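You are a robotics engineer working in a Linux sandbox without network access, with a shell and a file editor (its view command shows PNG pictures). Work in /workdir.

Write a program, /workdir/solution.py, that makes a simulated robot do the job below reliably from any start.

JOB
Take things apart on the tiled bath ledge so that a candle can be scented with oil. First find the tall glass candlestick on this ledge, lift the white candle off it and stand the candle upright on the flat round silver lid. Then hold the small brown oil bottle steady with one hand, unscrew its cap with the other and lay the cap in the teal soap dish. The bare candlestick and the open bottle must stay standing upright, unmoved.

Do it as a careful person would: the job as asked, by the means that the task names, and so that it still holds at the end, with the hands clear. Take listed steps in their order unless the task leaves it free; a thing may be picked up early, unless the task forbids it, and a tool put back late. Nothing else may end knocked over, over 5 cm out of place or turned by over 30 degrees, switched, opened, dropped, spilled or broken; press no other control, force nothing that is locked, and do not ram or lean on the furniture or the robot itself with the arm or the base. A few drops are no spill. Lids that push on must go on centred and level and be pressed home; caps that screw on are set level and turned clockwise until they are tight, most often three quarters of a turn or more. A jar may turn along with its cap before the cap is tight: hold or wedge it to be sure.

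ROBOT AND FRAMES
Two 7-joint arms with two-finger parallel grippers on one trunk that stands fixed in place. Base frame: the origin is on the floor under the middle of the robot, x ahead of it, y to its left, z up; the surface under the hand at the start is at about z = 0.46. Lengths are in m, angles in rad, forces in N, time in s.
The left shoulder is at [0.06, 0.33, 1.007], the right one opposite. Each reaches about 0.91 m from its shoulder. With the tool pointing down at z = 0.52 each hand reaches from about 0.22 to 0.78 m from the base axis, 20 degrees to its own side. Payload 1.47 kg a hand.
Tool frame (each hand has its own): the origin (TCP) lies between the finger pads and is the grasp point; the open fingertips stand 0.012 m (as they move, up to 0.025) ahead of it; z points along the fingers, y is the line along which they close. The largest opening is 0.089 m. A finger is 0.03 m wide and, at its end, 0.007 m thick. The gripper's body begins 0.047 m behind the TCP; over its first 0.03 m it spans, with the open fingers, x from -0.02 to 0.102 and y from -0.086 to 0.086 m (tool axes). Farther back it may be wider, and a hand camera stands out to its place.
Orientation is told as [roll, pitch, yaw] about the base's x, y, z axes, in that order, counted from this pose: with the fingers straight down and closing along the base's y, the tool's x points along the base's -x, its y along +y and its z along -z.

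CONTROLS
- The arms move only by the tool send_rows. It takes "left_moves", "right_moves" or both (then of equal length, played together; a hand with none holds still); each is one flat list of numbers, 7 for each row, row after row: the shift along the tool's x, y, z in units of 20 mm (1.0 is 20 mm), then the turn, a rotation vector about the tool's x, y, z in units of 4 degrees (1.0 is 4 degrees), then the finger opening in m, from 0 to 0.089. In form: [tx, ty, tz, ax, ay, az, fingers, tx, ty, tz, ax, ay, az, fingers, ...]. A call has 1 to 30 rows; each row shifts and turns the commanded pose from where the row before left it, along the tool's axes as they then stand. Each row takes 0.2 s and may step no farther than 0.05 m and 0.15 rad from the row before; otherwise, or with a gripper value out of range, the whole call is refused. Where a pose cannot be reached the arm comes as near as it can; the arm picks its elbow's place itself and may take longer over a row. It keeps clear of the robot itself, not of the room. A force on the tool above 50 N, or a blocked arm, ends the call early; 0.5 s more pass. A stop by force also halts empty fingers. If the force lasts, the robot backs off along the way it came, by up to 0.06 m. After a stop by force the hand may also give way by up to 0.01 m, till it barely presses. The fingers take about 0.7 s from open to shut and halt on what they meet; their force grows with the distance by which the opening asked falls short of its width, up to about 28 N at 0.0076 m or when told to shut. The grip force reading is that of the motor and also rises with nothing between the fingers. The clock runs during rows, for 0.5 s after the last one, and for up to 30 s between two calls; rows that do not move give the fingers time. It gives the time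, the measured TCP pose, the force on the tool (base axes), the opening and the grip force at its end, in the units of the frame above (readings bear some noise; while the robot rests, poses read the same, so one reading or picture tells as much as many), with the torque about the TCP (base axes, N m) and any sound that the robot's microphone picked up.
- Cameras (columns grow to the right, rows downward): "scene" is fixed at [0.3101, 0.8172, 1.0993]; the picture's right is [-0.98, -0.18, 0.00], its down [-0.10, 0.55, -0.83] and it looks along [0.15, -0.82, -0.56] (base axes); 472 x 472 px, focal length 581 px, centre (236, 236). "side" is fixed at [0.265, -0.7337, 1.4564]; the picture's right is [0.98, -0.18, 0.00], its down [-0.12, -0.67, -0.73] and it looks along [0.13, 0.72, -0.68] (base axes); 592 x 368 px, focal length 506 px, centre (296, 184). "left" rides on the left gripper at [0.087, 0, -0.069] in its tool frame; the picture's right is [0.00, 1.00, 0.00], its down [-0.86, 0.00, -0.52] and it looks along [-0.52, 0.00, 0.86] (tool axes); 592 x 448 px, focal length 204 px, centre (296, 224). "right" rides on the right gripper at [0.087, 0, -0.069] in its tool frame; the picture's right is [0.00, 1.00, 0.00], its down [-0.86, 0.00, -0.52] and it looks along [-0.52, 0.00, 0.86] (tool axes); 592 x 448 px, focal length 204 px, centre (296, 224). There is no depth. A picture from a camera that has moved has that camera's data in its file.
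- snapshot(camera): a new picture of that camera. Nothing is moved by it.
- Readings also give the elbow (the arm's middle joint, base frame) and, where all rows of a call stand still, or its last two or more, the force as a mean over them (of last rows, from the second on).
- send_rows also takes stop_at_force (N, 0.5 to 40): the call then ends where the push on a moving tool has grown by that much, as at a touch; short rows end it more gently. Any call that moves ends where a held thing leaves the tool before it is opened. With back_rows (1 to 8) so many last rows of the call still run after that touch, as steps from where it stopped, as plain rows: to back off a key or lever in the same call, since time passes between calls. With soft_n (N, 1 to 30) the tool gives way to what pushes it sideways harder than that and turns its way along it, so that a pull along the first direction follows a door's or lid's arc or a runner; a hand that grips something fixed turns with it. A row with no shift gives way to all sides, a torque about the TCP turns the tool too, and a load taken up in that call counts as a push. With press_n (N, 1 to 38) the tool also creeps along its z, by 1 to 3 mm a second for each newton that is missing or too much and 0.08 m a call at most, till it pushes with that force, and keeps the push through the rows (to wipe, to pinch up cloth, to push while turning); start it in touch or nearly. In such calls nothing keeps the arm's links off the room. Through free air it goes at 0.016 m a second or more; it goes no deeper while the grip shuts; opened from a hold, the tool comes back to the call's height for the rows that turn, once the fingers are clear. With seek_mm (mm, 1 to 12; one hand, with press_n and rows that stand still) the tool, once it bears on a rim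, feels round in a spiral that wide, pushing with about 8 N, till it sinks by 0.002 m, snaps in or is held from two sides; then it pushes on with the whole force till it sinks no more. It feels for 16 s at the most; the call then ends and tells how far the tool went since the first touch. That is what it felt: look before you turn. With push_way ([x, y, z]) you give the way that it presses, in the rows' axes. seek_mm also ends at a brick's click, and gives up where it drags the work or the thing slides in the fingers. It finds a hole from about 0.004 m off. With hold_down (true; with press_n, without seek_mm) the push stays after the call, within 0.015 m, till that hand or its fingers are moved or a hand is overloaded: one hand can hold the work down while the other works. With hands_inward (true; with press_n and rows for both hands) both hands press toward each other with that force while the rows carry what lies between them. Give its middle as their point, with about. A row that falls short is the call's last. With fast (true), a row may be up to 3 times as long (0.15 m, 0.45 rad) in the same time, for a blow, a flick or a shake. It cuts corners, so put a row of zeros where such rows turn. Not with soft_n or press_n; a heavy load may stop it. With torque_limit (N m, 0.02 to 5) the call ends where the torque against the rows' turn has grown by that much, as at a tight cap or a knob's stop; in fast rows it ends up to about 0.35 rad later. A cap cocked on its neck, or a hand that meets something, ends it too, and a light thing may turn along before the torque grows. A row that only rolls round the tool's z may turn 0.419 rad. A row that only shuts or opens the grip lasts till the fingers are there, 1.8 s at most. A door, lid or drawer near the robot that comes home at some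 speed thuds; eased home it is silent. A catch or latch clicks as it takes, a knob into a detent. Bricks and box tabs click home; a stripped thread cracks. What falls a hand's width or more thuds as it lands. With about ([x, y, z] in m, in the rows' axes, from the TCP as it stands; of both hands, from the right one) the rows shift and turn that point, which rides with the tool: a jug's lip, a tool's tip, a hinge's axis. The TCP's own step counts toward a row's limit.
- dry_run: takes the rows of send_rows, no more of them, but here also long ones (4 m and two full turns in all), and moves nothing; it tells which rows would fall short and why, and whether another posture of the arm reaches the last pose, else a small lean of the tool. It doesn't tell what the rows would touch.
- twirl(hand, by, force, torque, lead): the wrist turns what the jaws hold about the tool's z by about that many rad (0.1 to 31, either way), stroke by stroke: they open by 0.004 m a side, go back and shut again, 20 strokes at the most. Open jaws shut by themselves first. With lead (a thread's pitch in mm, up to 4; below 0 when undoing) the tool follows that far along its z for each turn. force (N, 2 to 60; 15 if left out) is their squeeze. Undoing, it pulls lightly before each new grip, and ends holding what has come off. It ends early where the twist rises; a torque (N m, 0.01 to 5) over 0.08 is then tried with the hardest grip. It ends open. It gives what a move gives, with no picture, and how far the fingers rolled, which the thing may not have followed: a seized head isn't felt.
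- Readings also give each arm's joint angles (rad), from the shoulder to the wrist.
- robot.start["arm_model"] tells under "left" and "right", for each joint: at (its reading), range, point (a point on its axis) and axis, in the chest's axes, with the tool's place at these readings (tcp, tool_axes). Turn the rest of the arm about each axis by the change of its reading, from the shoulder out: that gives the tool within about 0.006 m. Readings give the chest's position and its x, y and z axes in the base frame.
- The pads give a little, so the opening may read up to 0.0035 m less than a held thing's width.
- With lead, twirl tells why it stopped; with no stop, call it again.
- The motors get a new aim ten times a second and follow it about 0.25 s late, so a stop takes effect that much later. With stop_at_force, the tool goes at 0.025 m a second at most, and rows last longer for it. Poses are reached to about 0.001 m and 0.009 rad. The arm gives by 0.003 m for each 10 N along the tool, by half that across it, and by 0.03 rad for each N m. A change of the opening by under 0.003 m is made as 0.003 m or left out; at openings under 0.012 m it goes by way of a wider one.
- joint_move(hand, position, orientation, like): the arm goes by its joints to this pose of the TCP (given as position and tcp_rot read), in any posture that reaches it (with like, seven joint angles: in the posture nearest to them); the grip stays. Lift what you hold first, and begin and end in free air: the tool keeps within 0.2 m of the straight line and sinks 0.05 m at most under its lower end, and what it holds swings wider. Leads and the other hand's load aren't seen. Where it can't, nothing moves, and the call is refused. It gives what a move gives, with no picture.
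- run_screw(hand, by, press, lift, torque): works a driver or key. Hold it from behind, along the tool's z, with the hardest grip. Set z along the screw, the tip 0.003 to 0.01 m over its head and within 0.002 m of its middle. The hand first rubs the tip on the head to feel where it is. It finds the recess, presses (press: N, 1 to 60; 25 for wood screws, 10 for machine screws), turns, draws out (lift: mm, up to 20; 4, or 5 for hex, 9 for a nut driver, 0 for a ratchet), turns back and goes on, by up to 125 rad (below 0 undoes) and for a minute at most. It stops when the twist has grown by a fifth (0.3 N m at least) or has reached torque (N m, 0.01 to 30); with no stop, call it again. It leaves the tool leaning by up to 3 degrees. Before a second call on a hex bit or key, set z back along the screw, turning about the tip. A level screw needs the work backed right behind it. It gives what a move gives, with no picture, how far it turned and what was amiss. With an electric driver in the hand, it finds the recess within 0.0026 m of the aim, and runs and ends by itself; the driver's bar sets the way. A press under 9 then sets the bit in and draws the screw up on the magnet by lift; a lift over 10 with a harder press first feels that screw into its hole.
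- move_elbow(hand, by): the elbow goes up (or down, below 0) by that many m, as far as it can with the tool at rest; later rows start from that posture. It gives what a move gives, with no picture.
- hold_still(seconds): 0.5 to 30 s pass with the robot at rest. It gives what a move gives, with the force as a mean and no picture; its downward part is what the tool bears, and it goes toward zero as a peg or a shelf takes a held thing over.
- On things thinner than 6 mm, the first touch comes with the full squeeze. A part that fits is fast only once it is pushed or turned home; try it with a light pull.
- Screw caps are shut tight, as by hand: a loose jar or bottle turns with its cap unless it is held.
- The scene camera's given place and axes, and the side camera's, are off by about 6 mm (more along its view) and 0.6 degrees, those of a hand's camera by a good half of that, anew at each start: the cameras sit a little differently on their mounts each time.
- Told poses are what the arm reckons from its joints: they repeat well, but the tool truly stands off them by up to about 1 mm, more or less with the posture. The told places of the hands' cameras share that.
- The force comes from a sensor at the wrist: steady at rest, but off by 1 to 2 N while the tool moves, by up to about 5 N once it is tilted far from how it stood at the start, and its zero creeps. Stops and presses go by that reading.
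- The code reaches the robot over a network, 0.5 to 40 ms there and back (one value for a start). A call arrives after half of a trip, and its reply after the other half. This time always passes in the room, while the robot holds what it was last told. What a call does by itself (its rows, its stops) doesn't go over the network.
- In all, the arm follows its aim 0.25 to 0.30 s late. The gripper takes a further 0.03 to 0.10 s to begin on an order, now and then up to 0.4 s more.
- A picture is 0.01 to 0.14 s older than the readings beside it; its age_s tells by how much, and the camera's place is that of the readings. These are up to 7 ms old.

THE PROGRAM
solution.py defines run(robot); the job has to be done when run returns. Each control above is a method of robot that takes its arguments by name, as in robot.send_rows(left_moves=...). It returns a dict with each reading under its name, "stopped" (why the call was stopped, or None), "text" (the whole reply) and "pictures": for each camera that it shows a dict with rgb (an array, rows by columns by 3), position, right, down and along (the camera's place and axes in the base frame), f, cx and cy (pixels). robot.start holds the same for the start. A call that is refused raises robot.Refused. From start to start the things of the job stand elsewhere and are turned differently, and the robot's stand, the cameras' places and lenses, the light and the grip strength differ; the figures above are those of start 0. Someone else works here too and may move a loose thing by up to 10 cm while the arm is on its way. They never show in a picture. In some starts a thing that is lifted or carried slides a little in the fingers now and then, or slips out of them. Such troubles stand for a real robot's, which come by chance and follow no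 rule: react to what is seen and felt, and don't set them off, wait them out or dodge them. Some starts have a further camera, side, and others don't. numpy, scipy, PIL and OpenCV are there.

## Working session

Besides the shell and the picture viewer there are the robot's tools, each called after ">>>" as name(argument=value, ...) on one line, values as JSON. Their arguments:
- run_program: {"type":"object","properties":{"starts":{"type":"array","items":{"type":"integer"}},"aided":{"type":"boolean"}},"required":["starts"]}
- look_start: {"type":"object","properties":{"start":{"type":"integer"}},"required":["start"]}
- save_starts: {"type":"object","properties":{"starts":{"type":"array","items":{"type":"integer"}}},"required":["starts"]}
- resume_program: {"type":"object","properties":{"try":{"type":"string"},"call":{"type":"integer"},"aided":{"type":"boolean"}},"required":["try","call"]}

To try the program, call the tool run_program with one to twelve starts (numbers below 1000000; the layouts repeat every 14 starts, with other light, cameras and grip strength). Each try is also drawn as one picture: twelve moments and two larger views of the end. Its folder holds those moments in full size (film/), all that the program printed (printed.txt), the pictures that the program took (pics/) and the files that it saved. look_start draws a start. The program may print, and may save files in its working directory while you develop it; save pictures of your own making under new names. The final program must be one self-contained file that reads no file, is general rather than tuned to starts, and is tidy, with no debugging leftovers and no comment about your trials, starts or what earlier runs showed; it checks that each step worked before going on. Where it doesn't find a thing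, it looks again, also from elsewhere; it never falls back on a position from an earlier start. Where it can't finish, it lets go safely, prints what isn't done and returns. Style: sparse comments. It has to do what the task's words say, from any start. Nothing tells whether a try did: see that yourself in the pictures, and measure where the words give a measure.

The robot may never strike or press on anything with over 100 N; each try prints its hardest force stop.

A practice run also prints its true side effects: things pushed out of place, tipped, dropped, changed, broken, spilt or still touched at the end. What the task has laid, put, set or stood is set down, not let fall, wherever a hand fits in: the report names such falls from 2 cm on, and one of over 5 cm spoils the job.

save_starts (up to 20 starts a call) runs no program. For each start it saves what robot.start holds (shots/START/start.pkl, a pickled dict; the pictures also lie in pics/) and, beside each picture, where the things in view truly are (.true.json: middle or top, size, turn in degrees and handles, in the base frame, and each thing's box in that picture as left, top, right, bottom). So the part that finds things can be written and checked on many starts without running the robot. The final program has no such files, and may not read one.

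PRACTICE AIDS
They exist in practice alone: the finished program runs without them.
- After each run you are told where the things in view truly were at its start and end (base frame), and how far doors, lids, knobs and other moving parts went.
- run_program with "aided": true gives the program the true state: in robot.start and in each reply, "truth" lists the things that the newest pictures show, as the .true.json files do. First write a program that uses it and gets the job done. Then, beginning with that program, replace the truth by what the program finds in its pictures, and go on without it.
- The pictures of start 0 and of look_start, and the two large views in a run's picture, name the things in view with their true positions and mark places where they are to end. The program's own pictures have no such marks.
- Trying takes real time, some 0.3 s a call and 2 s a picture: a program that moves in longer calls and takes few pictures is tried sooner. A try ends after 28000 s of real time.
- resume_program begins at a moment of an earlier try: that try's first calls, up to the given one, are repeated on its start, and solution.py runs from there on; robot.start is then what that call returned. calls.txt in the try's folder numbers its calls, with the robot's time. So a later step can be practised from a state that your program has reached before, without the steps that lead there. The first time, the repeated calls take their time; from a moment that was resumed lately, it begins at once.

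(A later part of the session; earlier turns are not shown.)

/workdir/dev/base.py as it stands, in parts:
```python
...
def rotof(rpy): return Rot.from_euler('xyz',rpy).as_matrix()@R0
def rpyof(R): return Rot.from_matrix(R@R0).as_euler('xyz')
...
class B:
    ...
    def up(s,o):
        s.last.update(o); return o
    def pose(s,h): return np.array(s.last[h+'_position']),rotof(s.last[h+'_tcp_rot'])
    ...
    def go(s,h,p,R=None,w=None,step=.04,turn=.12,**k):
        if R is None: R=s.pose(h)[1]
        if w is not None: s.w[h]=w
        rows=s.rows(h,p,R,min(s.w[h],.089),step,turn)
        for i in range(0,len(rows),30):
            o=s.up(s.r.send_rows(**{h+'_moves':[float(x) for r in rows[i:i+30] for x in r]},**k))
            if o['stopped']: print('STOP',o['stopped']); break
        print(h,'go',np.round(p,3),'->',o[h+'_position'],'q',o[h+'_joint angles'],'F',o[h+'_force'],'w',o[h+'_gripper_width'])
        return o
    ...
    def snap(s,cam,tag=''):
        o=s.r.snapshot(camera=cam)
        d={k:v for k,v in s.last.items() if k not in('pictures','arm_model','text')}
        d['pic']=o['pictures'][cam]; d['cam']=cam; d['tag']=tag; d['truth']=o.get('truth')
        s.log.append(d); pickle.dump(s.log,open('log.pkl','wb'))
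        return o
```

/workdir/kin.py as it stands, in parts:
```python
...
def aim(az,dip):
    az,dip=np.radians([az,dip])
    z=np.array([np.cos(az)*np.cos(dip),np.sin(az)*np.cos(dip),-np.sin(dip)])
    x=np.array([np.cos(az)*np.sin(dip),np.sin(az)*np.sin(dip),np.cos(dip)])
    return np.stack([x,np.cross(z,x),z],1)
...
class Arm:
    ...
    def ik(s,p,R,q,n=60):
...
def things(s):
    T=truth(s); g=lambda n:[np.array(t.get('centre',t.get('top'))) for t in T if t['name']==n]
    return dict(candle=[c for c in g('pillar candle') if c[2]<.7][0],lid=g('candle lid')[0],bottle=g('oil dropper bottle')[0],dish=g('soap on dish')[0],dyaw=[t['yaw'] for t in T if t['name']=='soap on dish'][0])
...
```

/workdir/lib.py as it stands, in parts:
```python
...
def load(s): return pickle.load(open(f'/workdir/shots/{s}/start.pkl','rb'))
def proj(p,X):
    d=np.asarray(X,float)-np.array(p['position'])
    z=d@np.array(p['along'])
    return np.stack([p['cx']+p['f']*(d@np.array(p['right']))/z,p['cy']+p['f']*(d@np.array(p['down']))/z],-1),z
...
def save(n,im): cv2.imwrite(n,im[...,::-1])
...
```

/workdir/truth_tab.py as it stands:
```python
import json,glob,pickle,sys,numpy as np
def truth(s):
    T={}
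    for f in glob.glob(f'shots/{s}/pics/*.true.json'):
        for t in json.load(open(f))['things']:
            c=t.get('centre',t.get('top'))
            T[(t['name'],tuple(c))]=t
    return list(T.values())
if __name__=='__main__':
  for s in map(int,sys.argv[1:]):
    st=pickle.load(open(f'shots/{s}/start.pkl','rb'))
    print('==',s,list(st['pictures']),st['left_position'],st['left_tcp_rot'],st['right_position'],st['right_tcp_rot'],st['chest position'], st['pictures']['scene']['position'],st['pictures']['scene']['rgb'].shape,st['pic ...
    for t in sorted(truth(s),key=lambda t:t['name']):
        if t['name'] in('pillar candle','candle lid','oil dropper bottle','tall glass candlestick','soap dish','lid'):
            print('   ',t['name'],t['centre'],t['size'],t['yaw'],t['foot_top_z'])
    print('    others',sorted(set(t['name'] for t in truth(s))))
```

```bash
cd /workdir; python3 - <<'E'
from kin import *
for s in range(14):
    st=load(s); print(s,st['left_joint angles'],st['right_joint angles'])
st=load(0);A=Arm(st,'left')
for p,R in [([.47,.22,.80],aim(130,90)),([.55,.28,.80],aim(60,90)),([.55,.2,.78],aim(-20,65))]:
    print(np.round(A.ik(np.array(p),R,[.2,0.,0,2.2,0,.7,-1.]),2))
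E
cat >> dev/base.py <<'E'
def truths(b,acc={}):
    for t in b.last.get('truth') or []:
        c=np.array(t.get('centre',t.get('top',[0,0,9])))
        if c[2]<.7: acc[t['name']]=c
    return acc
def jm(b,h,p,R,like=None):
    k={} if like is None else dict(like=[float(x) for x in like])
    o=b.up(b.r.joint_move(hand=h,position=[float(x) for x in p],orientation=[float(x) for x in rpyof(R)],**k))
    print(h,'jm',np.round(p,3),'->',o[h+'_position'],'q',o[h+'_joint angles'],o['stopped'],o['clock']); return o
E
cat > dev/p3.py <<'E'
def run(robot):
    b=B(robot); T=truths(b)
    p,R=b.pose('right'); b.go('right',[p[0],p[1],1.0]); b.go('right',[.36,-.36,1.0],rotof([0,0,.6]))
    p,R=b.pose('left'); b.go('left',[p[0],p[1],.9])
    jm(b,'left',[.47,.22,.82],aim(125,90),[.25,0.05,0,2.3,0,.6,-2.4]); b.up(b.snap('left','v1')); truths(b)
    b.go('left',[.55,.28,.80],aim(55,90)); b.up(b.snap('left','v2')); truths(b)
    b.go('left',[.55,.2,.78],aim(-20,65)); b.up(b.snap('left','v3')); truths(b)
    c=T['pillar candle']
    R=aim(-65,35); b.go('left',c+[0,0,.02]-.14*R[:,2],R); b.snap('left','c1')
    b.go('left',c+[0,0,.01]-.075*R[:,2],R); b.snap('left','c2')
    b.go('left',c+[0,0,.02]-.17*R[:,2],R)
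    t=T['oil dropper bottle']
    b.go('left',[t[0],t[1],.76],aim(20,90)); b.snap('left','b1')
    b.go('left',[t[0],t[1],.76],aim(100,90)); b.snap('left','b2')
E
cat dev/base.py dev/p3.py > solution.py
```

```text
0 [0.733, -0.653, -0.386, 2.826, -0.284, 0.948, -2.553] [0.082, 0.424, 0.543, 1.77, -0.253, 1.016, -2.421]
1 [0.894, -0.405, -0.848, 2.805, -0.494, 0.672, -2.656] [-0.098, 0.304, 0.63, 1.915, -0.211, 0.988, -2.512]
2 [0.78, -0.433, -0.412, 2.831, -0.255, 0.728, -2.545] [-0.265, 0.543, 0.73, 1.749, -0.415, 1.012, -2.522]
3 [1.326, -0.63, -1.162, 2.672, -0.757, 0.909, -2.368] [-0.028, 0.377, 0.581, 1.871, -0.25, 0.965, -2.477]
4 [-0.443, 0.237, 0.539, 1.969, -0.147, 0.972, -2.976] [-0.63, 0.717, 1.1, 1.674, -0.682, 1.189, -2.499]
5 [0.801, -0.48, -0.361, 2.716, -0.213, 0.89, -2.529] [-0.337, 0.623, 0.778, 1.731, -0.508, 1.002, -2.513]
6 [-0.593, 0.319, 0.723, 1.995, -0.265, 0.923, -2.878] [-0.38, 0.646, -0.314, 1.485, 0.216, 1.045, 2.396]
7 [0.86, -0.464, -0.85, 2.826, -0.541, 0.709, -2.649] [-0.274, 0.182, 0.731, 2.159, -0.161, 0.853, -2.587]
8 [-1.497, 0.995, 1.721, 2.091, -0.998, 1.407, -2.55] [-0.183, 0.663, -0.389, 1.487, 0.272, 1.045, 2.506]
9 [1.211, -0.941, -1.035, 2.691, -0.845, 1.213, -2.337] [-0.339, 0.578, 0.838, 1.667, -0.469, 1.112, -2.51]
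10 [0.927, -0.415, -0.826, 2.758, -0.463, 0.728, -2.639] [0.035, 0.358, 0.517, 1.883, -0.213, 0.956, -2.494]
11 [1.213, -0.637, -1.086, 2.597, -0.681, 0.997, -2.505] [-0.319, 0.541, 0.759, 1.934, -0.489, 0.857, -2.445]
12 [-0.576, 0.351, 0.723, 1.986, -0.293, 0.909, -2.843] [-0.442, 0.592, -0.218, 1.436, 0.134, 1.127, 2.461]
13 [0.461, 0.169, -0.532, 2.098, 0.11, 0.899, 3.009] [-0.183, 0.55, 0.672, 1.775, -0.41, 0.958, -2.484]Traceback (most recent call last):
  File "<stdin>", line 6, in <module>
    return _wrapfunc(a, 'round', decimals=decimals, out=out)
    return _wrapit(obj, method, *args, **kwds)
    result = getattr(arr, method)(*args, **kwds)
TypeError: unsupported operand type(s) for *: 'NoneType' and 'float'
```

>>> run_program(starts=[6], aided=true)

```text
start 6: the program ran to its end; ended at 24 s after 18 calls; force stops 0; side effects: none; picture: runs/004_start6/film.png
truly, at the start (base frame, m): pillar candle middle [0.69, -0.198, 0.666], turned 74.0 degrees; candle lid middle [0.728, 0.12, 0.466], turned -45.0 degrees; oil dropper bottle middle [0.58, 0.071, 0.5], turned -45.0 degrees; soap on dish top [0.727, 0.373, 0.47], turned -1.0 degrees; tall glass candlestick middle [0.69, -0.198, 0.548], turned 74.0 degrees; tablet middle [0.534, -0.774, 0.805], turned -137.0 degrees; stylus middle [0.647, -0.617, 0.805], turned -37.0 degrees; makeup brush middle [0.746, -0.583, 0.816], turned -41.0 degrees; first table drawer middle [0.545, -0.521, 0.682], slid to 0.0 (shut 0.0, open 0.34); lid middle [0.764, -0.481, 0.848], turned -125.0 degrees; clay mask jar middle [0.764, -0.481, 0.825], turned -125.0 degrees; candle lighter middle [0.38, -0.936, 0.81], turned -45.0 degrees; charging stand middle [0.852, -0.809, 0.869], turned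 -135.0 degrees; candle snuffer middle [0.327, -0.991, 0.824], turned -42.0 degrees; lid middle [0.58, 0.071, 0.534], turned -45.0 degrees; hairbrush middle [0.959, -0.639, 0.82], turned -42.0 degrees
truly, at the end (base frame, m): pillar candle middle [0.69, -0.198, 0.666], turned 74.0 degrees; candle lid middle [0.728, 0.12, 0.466], turned -45.0 degrees; oil dropper bottle middle [0.58, 0.071, 0.5], turned -45.0 degrees; soap on dish top [0.727, 0.373, 0.47], turned -1.0 degrees; tall glass candlestick middle [0.69, -0.198, 0.548], turned 74.0 degrees; lid middle [0.58, 0.071, 0.534], turned -45.0 degrees; silk rose middle [0.76, -0.059, 0.559], turned -45.0 degrees; leaf sprig middle [0.811, -0.022, 0.57], turned -45.0 degrees; silk rose middle [0.848, 0.004, 0.56], turned -45.0 degrees; silk rose middle [0.88, 0.063, 0.551], turned -45.0 degrees; silk rose middle [0.833, -0.108, 0.553], turned -45.0 degrees; leaf sprig middle [0.91, 0.086, 0.563], turned -45.0 degrees; silk rose middle [0.932, 0.124, 0.548], turned -45.0 degrees; first table drawer middle [0.545, -0.521, 0.682], slid to 0.0 (shut 0.0, open 0.34); silk rose middle [0.951, 0.093, 0.549], turned -45.0 degrees; silk rose middle [0.959, 0.015, 0.554], turned -45.0 degrees
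truly, parts that move: first table drawer slides from 0 (shut) to 340 (open) mm: 0 at the start, 0 to 0 on the way, 0 at the end
right go [ 0.568 -0.691  1.   ] -> [0.567, -0.6918, 1.0002] q [-0.387, 0.562, -0.349, 1.206, 0.185, 1.403, 2.423] F [-0.4, 0.2, 0.3] w 0.0888
right go [ 0.36 -0.36  1.  ] -> [0.3608, -0.3595, 1.0009] q [-0.03, -0.602, -0.058, 2.48, -0.031, 1.267, 2.475] F [0.2, 0.0, 0.0] w 0.0888
left go [0.571 0.29  0.9  ] -> [0.5712, 0.2902, 0.9] q [-0.607, 0.281, 0.738, 1.972, -0.229, 0.972, -2.901] F [0.0, 0.2, 0.0] w 0.0888
left jm [0.47 0.22 0.82] -> [0.4705, 0.2201, 0.8199] q [-1.162, 0.986, 1.546, 2.302, -1.129, 1.178, -3.06] None 7.6
left go [0.55 0.28 0.8 ] -> [0.4775, 0.2252, 0.8182] q [-1.077, 1.775, 1.812, 2.253, -1.581, 1.883, -3.065] F [0.1, 0.0, -0.1] w 0.0888
left go [0.55 0.2  0.78] -> [0.4775, 0.2253, 0.8181] q [-1.077, 1.772, 1.81, 2.253, -1.581, 1.883, -3.065] F [0.0, 0.2, -0.1] w 0.0888
left go [ 0.642 -0.094  0.766] -> [0.6429, -0.0938, 0.7665] q [-0.375, 1.606, 1.182, 1.525, -1.681, 0.22, 0.112] F [-0.7, 1.0, -1.2] w 0.0888
left go [ 0.664 -0.142  0.719] -> [0.6641, -0.142, 0.7183] q [-0.157, 1.745, 1.201, 1.232, -1.573, 0.213, -0.054] F [-0.7, 1.0, -1.3] w 0.0888
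left go [ 0.631 -0.072  0.784] -> [0.63, -0.0712, 0.7832] q [-0.457, 1.529, 1.164, 1.641, -1.744, 0.208, 0.202] F [-0.6, 1.1, -1.3] w 0.0888
left go [0.58  0.071 0.76 ] -> [0.5809, 0.0703, 0.76] q [-0.452, 1.239, 1.276, 1.67, -1.25, 1.253, 1.461] F [0.1, 0.2, 0.1] w 0.0888
left go [0.58  0.071 0.76 ] -> [0.5807, 0.0715, 0.7599] q [-0.414, 1.134, 1.173, 1.679, -1.14, 1.164, 2.833] F [0.0, 0.1, -0.1] w 0.0888
```

```bash
cd /workdir; cat > dev/p3.py <<'E'
def run(robot):
    b=B(robot); T=truths(b)
    p,R=b.pose('right'); b.go('right',[p[0],p[1],1.0]); b.go('right',[.36,-.36,1.0],rotof([0,0,0.0]))
    p,R=b.pose('left'); b.go('left',[p[0],p[1],.9])
    jm(b,'left',[.56,.17,.82],aim(-155,90),[.3,0.2,0,2.1,0,.8,-2.4]); b.up(b.snap('left','v1')); truths(b)
    b.go('left',[.56,.2,.78],aim(-25,68)); b.up(b.snap('left','v2')); truths(b)
    b.go('left',[.58,.18,.78],aim(75,90)); b.up(b.snap('left','v3')); truths(b)
    c=T['pillar candle']
    R=aim(-65,35); b.go('left',c+[0,0,.04]-.14*R[:,2],R); b.snap('left','c1')
    b.go('left',c+[0,0,.01]-.075*R[:,2],R); b.snap('left','c2')
    b.go('left',c+[0,0,.04]-.17*R[:,2],R)
    t=T['oil dropper bottle']
    b.go('left',[t[0],t[1],.76],aim(20,90)); b.snap('left','b1')
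    b.go('left',[t[0],t[1],.76],aim(100,90)); b.snap('left','b2')
E
cat dev/base.py dev/p3.py | sed "s/^        print(h,'go'/        if np.linalg.norm(np.array(o[h+'_position'])-p)>.004: print(h,'go'/" > solution.py
```

```text
(no output)
```

>>> run_program(starts=[6,5], aided=true)

```text
start 6: the program ran to its end; ended at 29 s after 18 calls; force stops 0; side effects: none; picture: runs/005_start6/film.png
truly, at the start (base frame, m): pillar candle middle [0.69, -0.198, 0.666], turned 74.0 degrees; candle lid middle [0.728, 0.12, 0.466], turned -45.0 degrees; oil dropper bottle middle [0.58, 0.071, 0.5], turned -45.0 degrees; soap on dish top [0.727, 0.373, 0.47], turned -1.0 degrees; tall glass candlestick middle [0.69, -0.198, 0.548], turned 74.0 degrees; tablet middle [0.534, -0.774, 0.805], turned -137.0 degrees; stylus middle [0.647, -0.617, 0.805], turned -37.0 degrees; makeup brush middle [0.746, -0.583, 0.816], turned -41.0 degrees; first table drawer middle [0.545, -0.521, 0.682], slid to 0.0 (shut 0.0, open 0.34); lid middle [0.764, -0.481, 0.848], turned -125.0 degrees; clay mask jar middle [0.764, -0.481, 0.825], turned -125.0 degrees; candle lighter middle [0.38, -0.936, 0.81], turned -45.0 degrees; charging stand middle [0.852, -0.809, 0.869], turned -135.0 degrees; candle snuffer middle [0.327, -0.991, 0.824], turned -42.0 degrees; lid middle [0.58, 0.071, 0.534], turned -45.0 degrees; hairbrush middle [0.959, -0.639, 0.82], turned -42.0 degrees
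truly, at the end (base frame, m): pillar candle middle [0.69, -0.198, 0.666], turned 74.0 degrees; candle lid middle [0.728, 0.12, 0.466], turned -45.0 degrees; oil dropper bottle middle [0.58, 0.071, 0.5], turned -45.0 degrees; soap on dish top [0.727, 0.373, 0.47], turned -1.0 degrees; tall glass candlestick middle [0.69, -0.198, 0.548], turned 74.0 degrees; lid middle [0.58, 0.071, 0.534], turned -45.0 degrees; silk rose middle [0.76, -0.059, 0.559], turned -45.0 degrees; leaf sprig middle [0.811, -0.022, 0.57], turned -45.0 degrees; silk rose middle [0.848, 0.004, 0.56], turned -45.0 degrees; silk rose middle [0.88, 0.063, 0.551], turned -45.0 degrees; silk rose middle [0.833, -0.108, 0.553], turned -45.0 degrees; leaf sprig middle [0.91, 0.086, 0.563], turned -45.0 degrees; silk rose middle [0.932, 0.124, 0.548], turned -45.0 degrees; first table drawer middle [0.545, -0.521, 0.682], slid to 0.0 (shut 0.0, open 0.34); silk rose middle [0.951, 0.093, 0.549], turned -45.0 degrees; silk rose middle [0.959, 0.015, 0.554], turned -45.0 degrees
truly, parts that move: first table drawer slides from 0 (shut) to 340 (open) mm: 0 at the start, 0 to 0 on the way, 0 at the end
left jm [0.56 0.17 0.82] -> [0.5596, 0.1698, 0.8191] q [0.281, 0.377, 0.03, 2.002, -0.014, 0.766, -2.384] None 6.9

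start 5: the program ran to its end; ended at 29 s after 18 calls; force stops 0; side effects: none; picture: runs/005_start5/film.png
truly, at the start (base frame, m): pillar candle middle [0.619, 0.048, 0.666], turned -173.0 degrees; candle lid middle [0.693, 0.156, 0.466], turned -45.0 degrees; oil dropper bottle middle [0.544, 0.106, 0.5], turned -45.0 degrees; soap on dish top [0.473, 0.222, 0.47], turned -133.0 degrees; tall glass candlestick middle [0.619, 0.048, 0.548], turned -173.0 degrees; lid middle [0.728, -0.445, 0.848], turned -125.0 degrees; clay mask jar middle [0.728, -0.445, 0.825], turned -125.0 degrees; silk rose middle [0.724, -0.023, 0.559], turned -45.0 degrees; leaf sprig middle [0.776, 0.013, 0.57], turned -45.0 degrees; silk rose middle [0.798, -0.073, 0.553], turned -45.0 degrees; first table drawer middle [0.51, -0.485, 0.682], slid to 0.0 (shut 0.0, open 0.34); silk rose middle [0.812, 0.039, 0.56], turned -45.0 degrees; hand towel middle [0.942, -0.308, 0.986], its own corners [[1.004, -0.229, 0.828], [0.854, -0.362, 0.831], [0.884, -0.389, 0.829], [1.025, -0.247, 0.836]], 9% lying open; lid middle [0.544, 0.106, 0.534], turned -45.0 degrees; stylus middle [0.611, -0.582, 0.805], turned -37.0 degrees; makeup brush middle [0.711, -0.548, 0.816], turned -41.0 degrees
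truly, at the end (base frame, m): pillar candle middle [0.619, 0.048, 0.666], turned -173.0 degrees; candle lid middle [0.693, 0.156, 0.466], turned -45.0 degrees; oil dropper bottle middle [0.544, 0.106, 0.5], turned -45.0 degrees; soap on dish top [0.473, 0.222, 0.47], turned -133.0 degrees; tall glass candlestick middle [0.619, 0.048, 0.548], turned -173.0 degrees; lid middle [0.544, 0.106, 0.534], turned -45.0 degrees; silk rose middle [0.724, -0.023, 0.559], turned -45.0 degrees; leaf sprig middle [0.776, 0.013, 0.57], turned -45.0 degrees; soap dish middle [0.473, 0.222, 0.472], turned -133.0 degrees; silk rose middle [0.812, 0.039, 0.56], turned -45.0 degrees; silk rose middle [0.845, 0.098, 0.551], turned -45.0 degrees; silk rose middle [0.798, -0.073, 0.553], turned -45.0 degrees; leaf sprig middle [0.875, 0.122, 0.563], turned -45.0 degrees; first table drawer middle [0.51, -0.485, 0.682], slid to 0.0 (shut 0.0, open 0.34); silk rose middle [0.897, 0.159, 0.548], turned -45.0 degrees; lid middle [0.728, -0.445, 0.848], turned -125.0 degrees
truly, parts that move: first table drawer slides from 0 (shut) to 340 (open) mm: 0 at the start, 0 to 0 on the way, 0 at the end
left jm [0.56 0.17 0.82] -> [0.5604, 0.1699, 0.8201] q [0.276, 0.377, 0.035, 1.998, -0.016, 0.768, -2.384] None 6.5
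```

```bash
cd /workdir; python3 - <<'E'
from lib import *
L=pickle.load(open('runs/005_start6/log.pkl','rb'));M=pickle.load(open('runs/005_start5/log.pkl','rb'))
ims=[d['pic']['rgb'] for d in L[:6]+[M[1],M[4],M[6]]]
save('o.png',np.vstack([np.hstack(ims[i:i+3]) for i in range(0,9,3)]))
E
```

```text
(no output)
```

View /workdir/o.png

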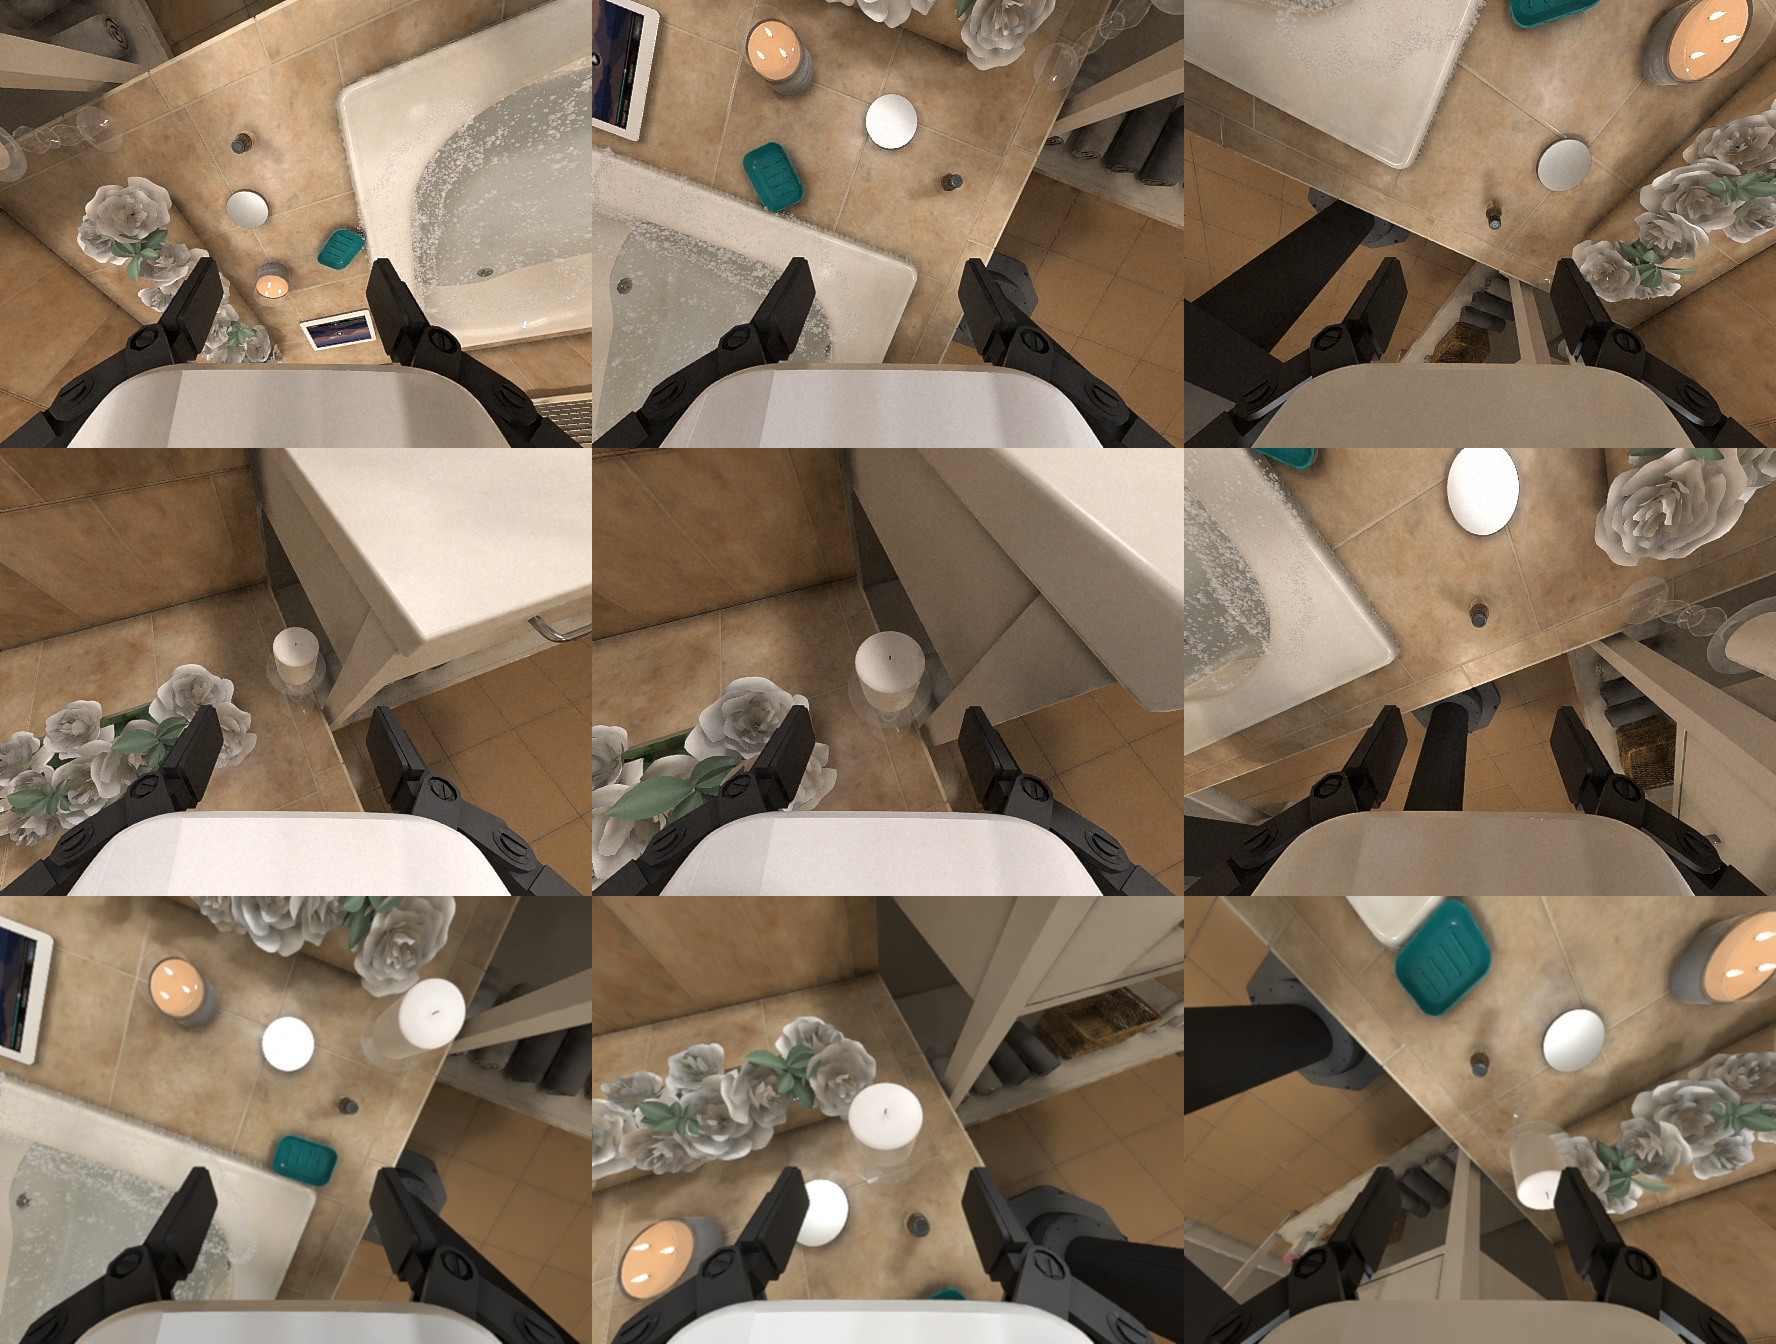

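```bash
cd /workdir; python3 - <<'E'
from kin import *
L=pickle.load(open('runs/005_start6/log.pkl','rb'));M=pickle.load(open('runs/005_start5/log.pkl','rb'))
def w(lid,x,y,z): return np.array([lid[0]+c45*(x+y),lid[1]+c45*(y-x),z])
ims=[]
for d,s in ((L[3],6),(L[4],6),(M[4],5),(L[5],6)):
    p=d['pic'];lid=things(s)['lid'];im=cv2.resize(p['rgb'],None,fx=2,fy=2,interpolation=cv2.INTER_CUBIC)
    def line(a,b,col):
        P=np.linspace(w(lid,*a),w(lid,*b),150);uv,z=proj(p,P)
        for (u,v),zz in zip(uv,z):
            if zz>.02 and abs(u)<2e3 and abs(v)<2e3: cv2.circle(im,(int(u*2),int(v*2)),1,col,-1)
    X,Y=.106,-.305
    for z in (.8,.775):
        line((X,Y,z),(X+.5,Y,z),(255,0,0));line((X,Y,z),(X,Y-.5,z),(255,0,0))
    line((X+.02,Y-.015,.8),(X+.02,Y-.015,.0),(0,255,0));line((X+.065,Y-.015,.8),(X+.065,Y-.015,.0),(0,255,0))
    line((-.5,-.29,.46),(.6,-.29,.46),(0,0,255))
    c=things(s)['candle'];a=np.linspace(0,6.28,40)
    for r,z in((.0275,.697),(.043,.633),(.043,.462)):
        uv,_=proj(p,np.stack([c[0]+r*np.cos(a),c[1]+r*np.sin(a),z+0*a],1))
        for u,v in uv: cv2.circle(im,(int(u*2),int(v*2)),1,(0,255,255),-1)
    ims.append(im[:720,384:])
save('o.png',np.vstack([np.hstack(ims[:2]),np.hstack(ims[2:])]))
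E
```

```text
(no output)
```

View /workdir/o.png

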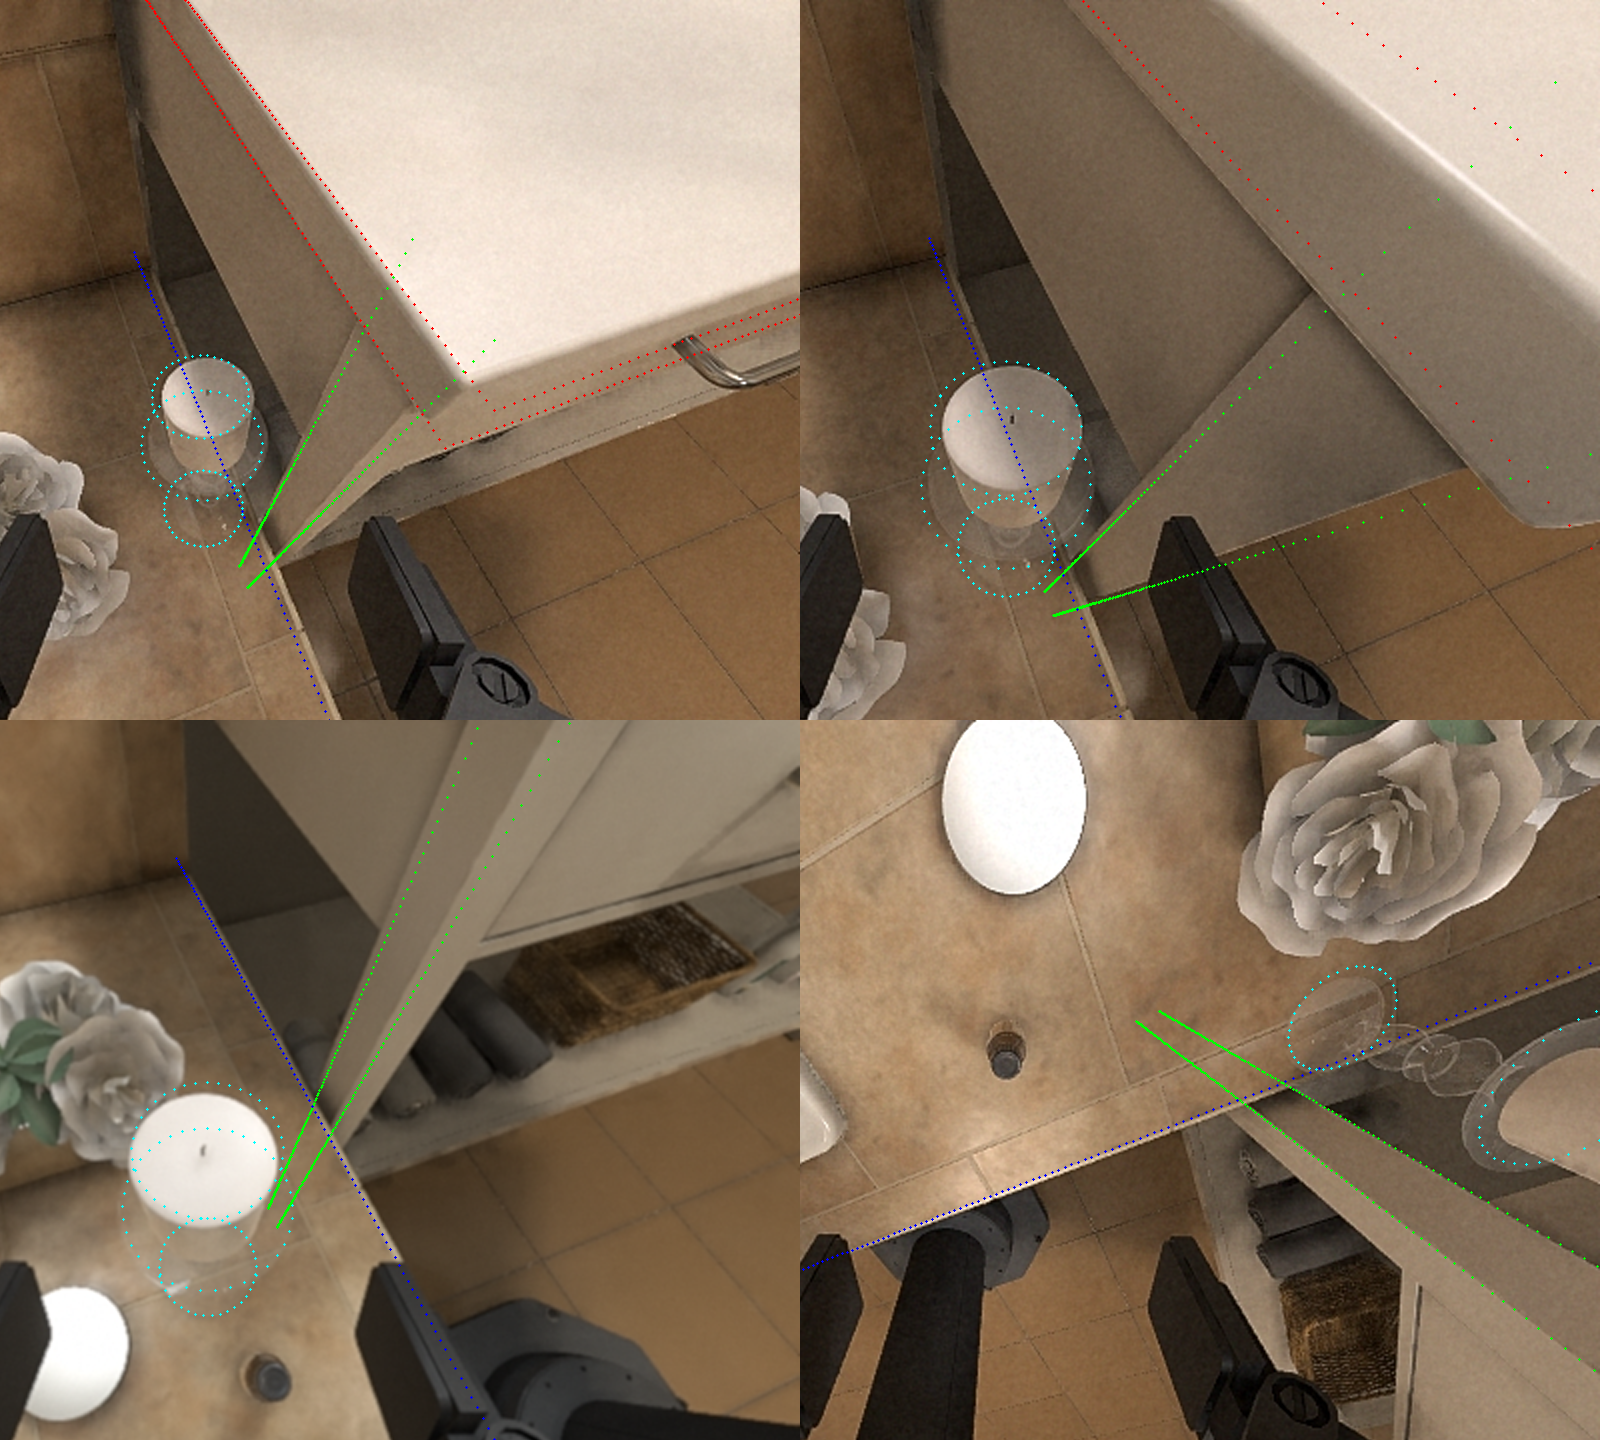

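```bash
cd /workdir; cat > cal.py <<'E'
from lib import *
from scipy.optimize import least_squares
LEDGE=.46
class View:
    def __init__(s,pic,mount=np.zeros(6)):
        s.rgb=pic['rgb']; s.f=pic['f']; s.c=np.array([pic['cx'],pic['cy']])-.5
        s.o0=np.array(pic['position'],float); s.A0=np.array([pic['right'],pic['down'],pic['along']],float).T
        s.set(mount)
    def set(s,m):
        s.o=s.o0+s.A0@m[:3]; s.A=s.A0@Rot.from_rotvec(m[3:6]).as_matrix()
    def px(s,X):
        d=(X-s.o)@s.A; z=np.maximum(d[...,2:],1e-3)
        return d[...,:2]/z*s.f+s.c
    def at(s,uv,z):
        r=np.concatenate([(uv-s.c)/s.f,np.ones(uv.shape[:-1]+(1,))],-1)@s.A.T
        return s.o+r*((z-s.o[2])/r[...,2:])
    def seen(s,uv):
        h,w=s.rgb.shape[:2]; u,v=uv[...,0],uv[...,1]; a=np.abs(u-s.c[0])
        return (u>1)&(u<w-2)&(v>1)&(v<np.where(a<50,350,np.where(a<160,243,300)))
    def sample(s,X,img=None):
        uv=np.clip(s.px(X),-9,9999).astype('f4')
        return cv2.remap(s.rgb if img is None else img,uv[...,0],uv[...,1],cv2.INTER_LINEAR),s.seen(uv)
def plane(x0,x1,y0,y1,z,res):
    x,y=np.meshgrid(np.arange(x0,x1,res),np.arange(y0,y1,res),indexing='ij')
    return np.stack([x,y,np.full_like(x,z)],-1)
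def calibrate(views,verbose=True,zfix=True):
    res,h,r=.0015,14,14
    X=plane(.3,.95,-.2,.55,LEDGE,res)
    m=np.zeros(7)
    for r in (14,4):
        maps=[]
        for v in views:
            im,ok=v.sample(X,v.rgb.astype('f4'))
            g=np.log(im.sum(-1)+20); g=cv2.GaussianBlur(g,(0,0),1.3)-cv2.GaussianBlur(g,(0,0),6)
            tile=ok&(im[...,0]>im[...,1])&(im[...,0]-im[...,2]>.16*im[...,0])
            maps.append((g,cv2.blur(tile.astype('f4'),(2*h+9,2*h+9))>.97))
        pairs=[]
        for i in range(len(views)):
            for j in range(i):
                A,B=[],[]
                (ga,oa),(gb,ob)=maps[i],maps[j]
                for a in range(h+r,X.shape[0]-h-r-1,12):
                    for b in range(h+r,X.shape[1]-h-r-1,12):
                        if not(oa[a,b] and ob[a,b]): continue
                        c=cv2.matchTemplate(gb[a-h-r:a+h+r+1,b-h-r:b+h+r+1],ga[a-h:a+h+1,b-h:b+h+1],cv2.TM_CCOEFF_NORMED)
                        p,q=np.unravel_index(c.argmax(),c.shape)
                        if c[p,q]<.6 or min(p,q)==0 or max(p,q)==2*r: continue
                        g=np.array([c[p+1,q]-c[p-1,q],c[p,q+1]-c[p,q-1]])/2
                        xy=(c[p+1,q+1]+c[p-1,q-1]-c[p+1,q-1]-c[p-1,q+1])/4
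                        H=-np.array([[c[p+1,q]+c[p-1,q]-2*c[p,q],xy],[xy,c[p,q+1]+c[p,q-1]-2*c[p,q]]])
                        if np.linalg.eigvalsh(H)[0]<.02: continue
                        d=np.array([p-r,q-r])+np.linalg.solve(H,g)
                        A.append(X[a,b]);B.append(X[a,b]+[d[0]*res,d[1]*res,0])
                if A: pairs.append((views[i],views[i].px(np.array(A)),views[j],views[j].px(np.array(B))))
        def gaps(m):
            for v in views: v.set(m)
            return np.concatenate([(a.at(ua,LEDGE+m[6])-b.at(ub,LEDGE+m[6]))[:,:2] for a,ua,b,ub in pairs])
        prior=np.array([.004]*3+[.007]*3+[.0002 if zfix else .01])
        for sc in (.004,.001):
            m=least_squares(lambda m:np.r_[gaps(m).ravel()/sc,.5*m/prior],m,loss='cauchy',x_scale=prior).x
        e=np.linalg.norm(gaps(m),axis=1)
        if verbose: print('n',len(e),'good',(e<.0015).sum(),'med %.2f'%(np.median(e)*1e3),np.round(m[:3]*1e3,1),np.round(np.degrees(m[3:6]),2),round(m[6]*1e3,1))
    return m
if __name__=='__main__':
    import time
    for s in (6,5):
        L=pickle.load(open(f'runs/005_start{s}/log.pkl','rb'))
        for idx in ([0,1,2],[3,5,6],range(7)):
            for zf in(True,False):
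                t=time.time(); calibrate([View(L[i]['pic']) for i in idx],zfix=zf)
        print(time.time()-t)
E
python3 cal.py
```

```text
n 833 good 696 med 0.88 [ 1.6  1.9 -3.6] [ 0.02 -0.62  0.59] 3.7
n 853 good 709 med 0.88 [ 1.6  1.8 -3.2] [ 0.01 -0.61  0.57] 4.0
n 833 good 696 med 0.89 [ 1.6  1.9 -3.3] [ 0.02 -0.61  0.58] 4.0
n 847 good 704 med 0.88 [ 1.6  1.8 -3.1] [ 0.01 -0.61  0.57] 4.0
n 281 good 244 med 0.55 [  0.4   1.2 -10.2] [-0.21 -0.36 -0.17] 0.0
n 298 good 269 med 0.54 [  0.6   1.2 -10. ] [-0.21 -0.37 -0.17] 0.0
n 281 good 249 med 0.54 [  0.7   9.  -13.9] [-0.22 -0.44 -0.09] 27.6
n 3 good 3 med 0.04 [-2.2  1.4  0.4] [-0.14 -0.18 -0.07] -2.0
n 2765 good 1482 med 1.39 [ 0.   2.  -7.9] [-0.05 -0.23 -0.32] 0.2
n 2894 good 1534 med 1.42 [ 0.2  1.9 -7.9] [-0.06 -0.27 -0.31] 0.0
n 2765 good 1482 med 1.40 [-0.   2.  -7.9] [-0.05 -0.23 -0.32] 0.2
n 2895 good 1527 med 1.43 [ 0.2  1.9 -8. ] [-0.06 -0.27 -0.31] 0.0
3.00570011138916
n 550 good 473 med 0.60 [ 2.1 -3.4 -1.3] [ 0.12 -0.29 -0.02] 1.8
n 546 good 465 med 0.62 [ 2.2 -3.5 -2.2] [ 0.11 -0.31  0.02] 0.3
n 550 good 474 med 0.62 [ 2.1 -3.3 -0.7] [ 0.13 -0.28 -0.04] 2.5
n 540 good 464 med 0.62 [ 2.1 -3.3 -0.9] [ 0.14 -0.28 -0.04] 2.1
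n 225 good 183 med 0.77 [ 1.7 -4.8  0.2] [-0.03 -0.2  -0.25] 0.1
n 217 good 189 med 0.78 [ 1.5 -5.2  0.2] [-0.09 -0.18 -0.25] 0.0
n 225 good 186 med 0.76 [ 1.9 -3.9  3.2] [-0.01 -0.17 -0.47] 6.8
n 211 good 186 med 0.78 [ 1.8 -4.7  1.9] [-0.08 -0.18 -0.4 ] 4.2
n 1941 good 1602 med 0.75 [ 1.7 -3.1 -0.7] [ 0.21 -0.22 -0.08] 0.3
n 1951 good 1624 med 0.73 [ 1.6 -3.  -0.7] [ 0.22 -0.21 -0.08] 0.3
n 1941 good 1602 med 0.75 [ 1.7 -3.1 -0.7] [ 0.21 -0.22 -0.08] 0.4
n 1950 good 1623 med 0.72 [ 1.6 -3.  -0.7] [ 0.22 -0.21 -0.08] 0.3
2.334038496017456
```

```bash
cd /workdir; cat > e2.py <<'E'
import cal
from cal import *
src=open('cal.py').read().replace("    return m\nif __name__","    return m,pairs\nif __name__").split("if __name__")[0]
exec(src)
for s in (6,5):
    L=pickle.load(open(f'runs/005_start{s}/log.pkl','rb'))
    V=[View(d['pic']) for d in L]
    m,pairs=calibrate(V)
    for d in L:
        R=rotof(d['left_tcp_rot']);p=d['pic'];v=View(p)
        print(d['tag'],np.round(R.T@(v.o-d['left_position']),4),np.round(R.T@v.A[:,2],4),p['age_s'])
    for mode in ('k','kf','pose','kfpose'):
        def gaps(x):
            for i,v in enumerate(V):
                v.set(x[:6]); 
                if 'pose' in mode: v.o=v.o+x[10+6*i:13+6*i]; v.A=Rot.from_rotvec(x[13+6*i:16+6*i]).as_matrix()@v.A
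            def und(v,u):
                n=(u-v.c)/v.f; r2=(n*n).sum(-1,keepdims=True)
                return v.c+v.f*n*(1+(x[6]*r2 if 'k' in mode else 0)+(x[7] if 'f' in mode else 0))+(x[8:10]*200 if 'f' in mode else 0)
            return np.concatenate([(a.at(und(a,ua),LEDGE)-b.at(und(b,ub),LEDGE))[:,:2] for a,ua,b,ub in pairs])
        pr=np.r_[[.004]*3,[.007]*3,.03,.01,.01,.01,([.0006]*3+[.002]*3)*7]
        def f(x):
            g=gaps(x).ravel()/.0007
            return np.r_[np.sign(g)*np.sqrt(np.log1p(g*g)),x/pr]
        x=least_squares(f,np.r_[m[:6],np.zeros(46)],x_scale=pr).x
        e=np.linalg.norm(gaps(x),axis=1)
        print(mode,'med %.2f'%(np.median(e)*1e3),np.round(x[:3]*1e3,1),np.round(np.degrees(x[3:6]),2),np.round(x[6:10],4))
        if 'pose' in mode: print(np.round(x[10:].reshape(7,6)*1e3,1))
E
python3 e2.py
```

```text
n 2765 good 1482 med 1.39 [ 0.   2.  -7.9] [-0.05 -0.23 -0.32] 0.2
n 2894 good 1534 med 1.42 [ 0.2  1.9 -7.9] [-0.06 -0.27 -0.31] 0.0
v1 [ 0.0879  0.0004 -0.0697] [-5.157e-01 -1.000e-04  8.568e-01] 0.123
v2 [ 0.0857  0.0008 -0.0698] [-5.189e-01  3.000e-04  8.548e-01] 0.116
v3 [ 0.0861 -0.001  -0.0692] [-0.5177 -0.002   0.8555] 0.139
c1 [ 0.0869  0.0014 -0.0696] [-0.5174  0.0029  0.8557] 0.11
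c2 [ 0.0868  0.0011 -0.0695] [-0.5174  0.0023  0.8557] 0.124
b1 [ 0.0856  0.     -0.0695] [-5.185e-01 -8.000e-04  8.552e-01] 0.115
b2 [ 0.0865 -0.0013 -0.0696] [-0.5179 -0.002   0.8555] 0.112
k med 1.25 [ 0.5  1.7 -7. ] [-0.03 -0.29 -0.37] [-0.0015  0.      0.      0.    ]
kf med 1.25 [-0.   1.6 -3.3] [ 0.13 -0.31 -0.35] [-0.0013  0.0097  0.0017  0.0033]
pose med 0.57 [ 1.3  0.8 -6.8] [-0.22 -0.35 -0.18] [0. 0. 0. 0.]
[[-0.2 -0.8 -0.3 -3.5 -1.2  1.4]
 [-0.2  0.1  0.3 -2.1 -5.4  1.2]
 [ 0.6 -0.7 -0.2 -1.5 -3.9 -3.7]
 [ 0.1  0.6  0.5  2.7 -0.8 -0.8]
 [-0.7  0.5  0.4  1.8  2.7  1.5]
 [ 0.2  0.4 -0.4 -1.7 -1.6  0.8]
 [ 0.1 -0.1 -0.8 -2.3  1.3  0.2]]
kfpose med 0.56 [ 1.6  1.  -7.4] [-0.15 -0.34 -0.19] [-0.0016 -0.001  -0.001   0.001 ]
[[-0.1 -0.6 -0.2 -3.4 -0.9  1.3]
 [-0.1  0.   0.3 -1.8 -5.1  1.1]
 [ 0.5 -0.5 -0.3 -1.6 -4.2 -3.5]
 [ 0.1  0.6  0.4  3.  -0.7 -0.9]
 [-0.7  0.5  0.4  2.   2.7  1.5]
 [ 0.3  0.2 -0.5 -1.  -1.4  0.7]
 [ 0.  -0.3 -0.8 -1.6  1.1  0.5]]
n 1941 good 1602 med 0.75 [ 1.7 -3.1 -0.7] [ 0.21 -0.22 -0.08] 0.3
n 1951 good 1624 med 0.73 [ 1.6 -3.  -0.7] [ 0.22 -0.21 -0.08] 0.3
v1 [ 0.087  -0.0009 -0.0693] [-0.518   0.001   0.8553] 0.045
v2 [ 0.0877  0.0007 -0.0691] [-0.518  -0.0011  0.8554] 0.024
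v3 [ 0.0858  0.0006 -0.0694] [-0.5153 -0.001   0.8571] 0.03
c1 [ 0.0872 -0.0005 -0.0685] [-0.5174 -0.      0.8557] 0.037
c2 [ 0.0873 -0.0002 -0.0685] [-0.5178 -0.001   0.8556] 0.047
b1 [ 0.0872  0.0014 -0.0694] [-5.17e-01 -1.00e-04  8.56e-01] 0.032
b2 [ 0.0858  0.0001 -0.0695] [-5.162e-01  1.000e-04  8.566e-01] 0.051
k med 0.72 [ 1.7 -2.9 -0.8] [ 0.23 -0.22 -0.07] [-0.0005  0.      0.      0.    ]
kf med 0.70 [ 1.8 -2.9  1.2] [ 0.43 -0.18 -0.08] [-0.0009  0.0049 -0.0009  0.0036]
pose med 0.64 [ 1.7 -4.2  2.7] [ 0.1  -0.17 -0.16] [-0.  0.  0.  0.]
[[-0.  -1.1 -0.1 -1.2  2.7 -0.1]
 [-0.4 -0.2 -0.2 -1.1  0.2  0.9]
 [ 0.3 -0.2 -0.1  0.5  1.7  0.8]
 [-0.3  0.  -0.2  2.   0.1 -1.5]
 [-0.3  0.5 -0.2  1.5  0.4 -1.3]
 [ 0.4  0.6 -0.1 -0.4 -0.6  0.3]
 [ 0.4  0.4  0.  -0.5  1.5  0.4]]
kfpose med 0.64 [ 2.2 -4.4  5. ] [ 0.24 -0.15 -0.12] [-0.0001  0.0053 -0.0017  0.0029]
[[ 0.3 -0.9 -0.3 -1.7  2.7  0. ]
 [-0.3 -0.3 -0.4 -0.7  0.1  0.8]
 [ 0.1 -0.3 -0.2  0.6  1.1  1.1]
 [-0.3 -0.   0.2  2.3  0.2 -1.8]
 [-0.3  0.7  0.1  1.8  0.6 -1.2]
 [ 0.4  0.5 -0.   0.  -1.   0.2]
 [ 0.3  0.4 -0.1 -0.5  1.1  0.4]]
```

```bash
cd /workdir; python3 - <<'E'
from kin import *
from cal import View
for s in (6,5):
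    L=pickle.load(open(f'runs/005_start{s}/log.pkl','rb'))
    v=View(L[0]['pic']);R=aim(-155,90)
    print(np.round(R.T@(v.o-[.56,.17,.82]),4),np.round(R.T@v.A0,4).tolist())
O=[];Z=[]
for s in range(14):
    st=load(s)
    for h in('left','right'):
        v=View(st['pictures'][h]);R=rotof(st[h+'_tcp_rot']);m=st['arm_model'][h]
        R2=np.array(m['tool_axes']).T;p2=np.array(m['tcp'])+st['chest position']
        O.append(np.r_[R.T@(v.o-st[h+'_position']),R2.T@(v.o-p2)]);Z.append(np.r_[R.T@v.A0[:,2],R2.T@v.A0[:,2]])
print(np.round(np.mean(O,0),5),np.round(np.std(O,0),5));print(np.round(np.mean(Z,0),5),np.round(np.std(Z,0),5))
E
```

```text
[ 0.0881  0.0001 -0.0691] [[0.0023, -0.8583, -0.5131], [1.0001, 0.0011, 0.0025], [-0.0015, -0.5132, 0.8583]]
[ 0.0864 -0.0013 -0.0697] [[0.0016, -0.8574, -0.5146], [1.0, 0.0007, 0.0019], [-0.0012, -0.5147, 0.8574]]
[ 8.658e-02 -4.000e-05 -6.972e-02  8.655e-02  7.000e-05 -6.971e-02] [0.00084 0.00069 0.00057 0.00087 0.0007  0.00059]
[-5.1726e-01  2.9000e-04  8.5585e-01 -5.1727e-01  4.8000e-04  8.5584e-01] [0.00115 0.001   0.00069 0.00095 0.00087 0.00057]
```

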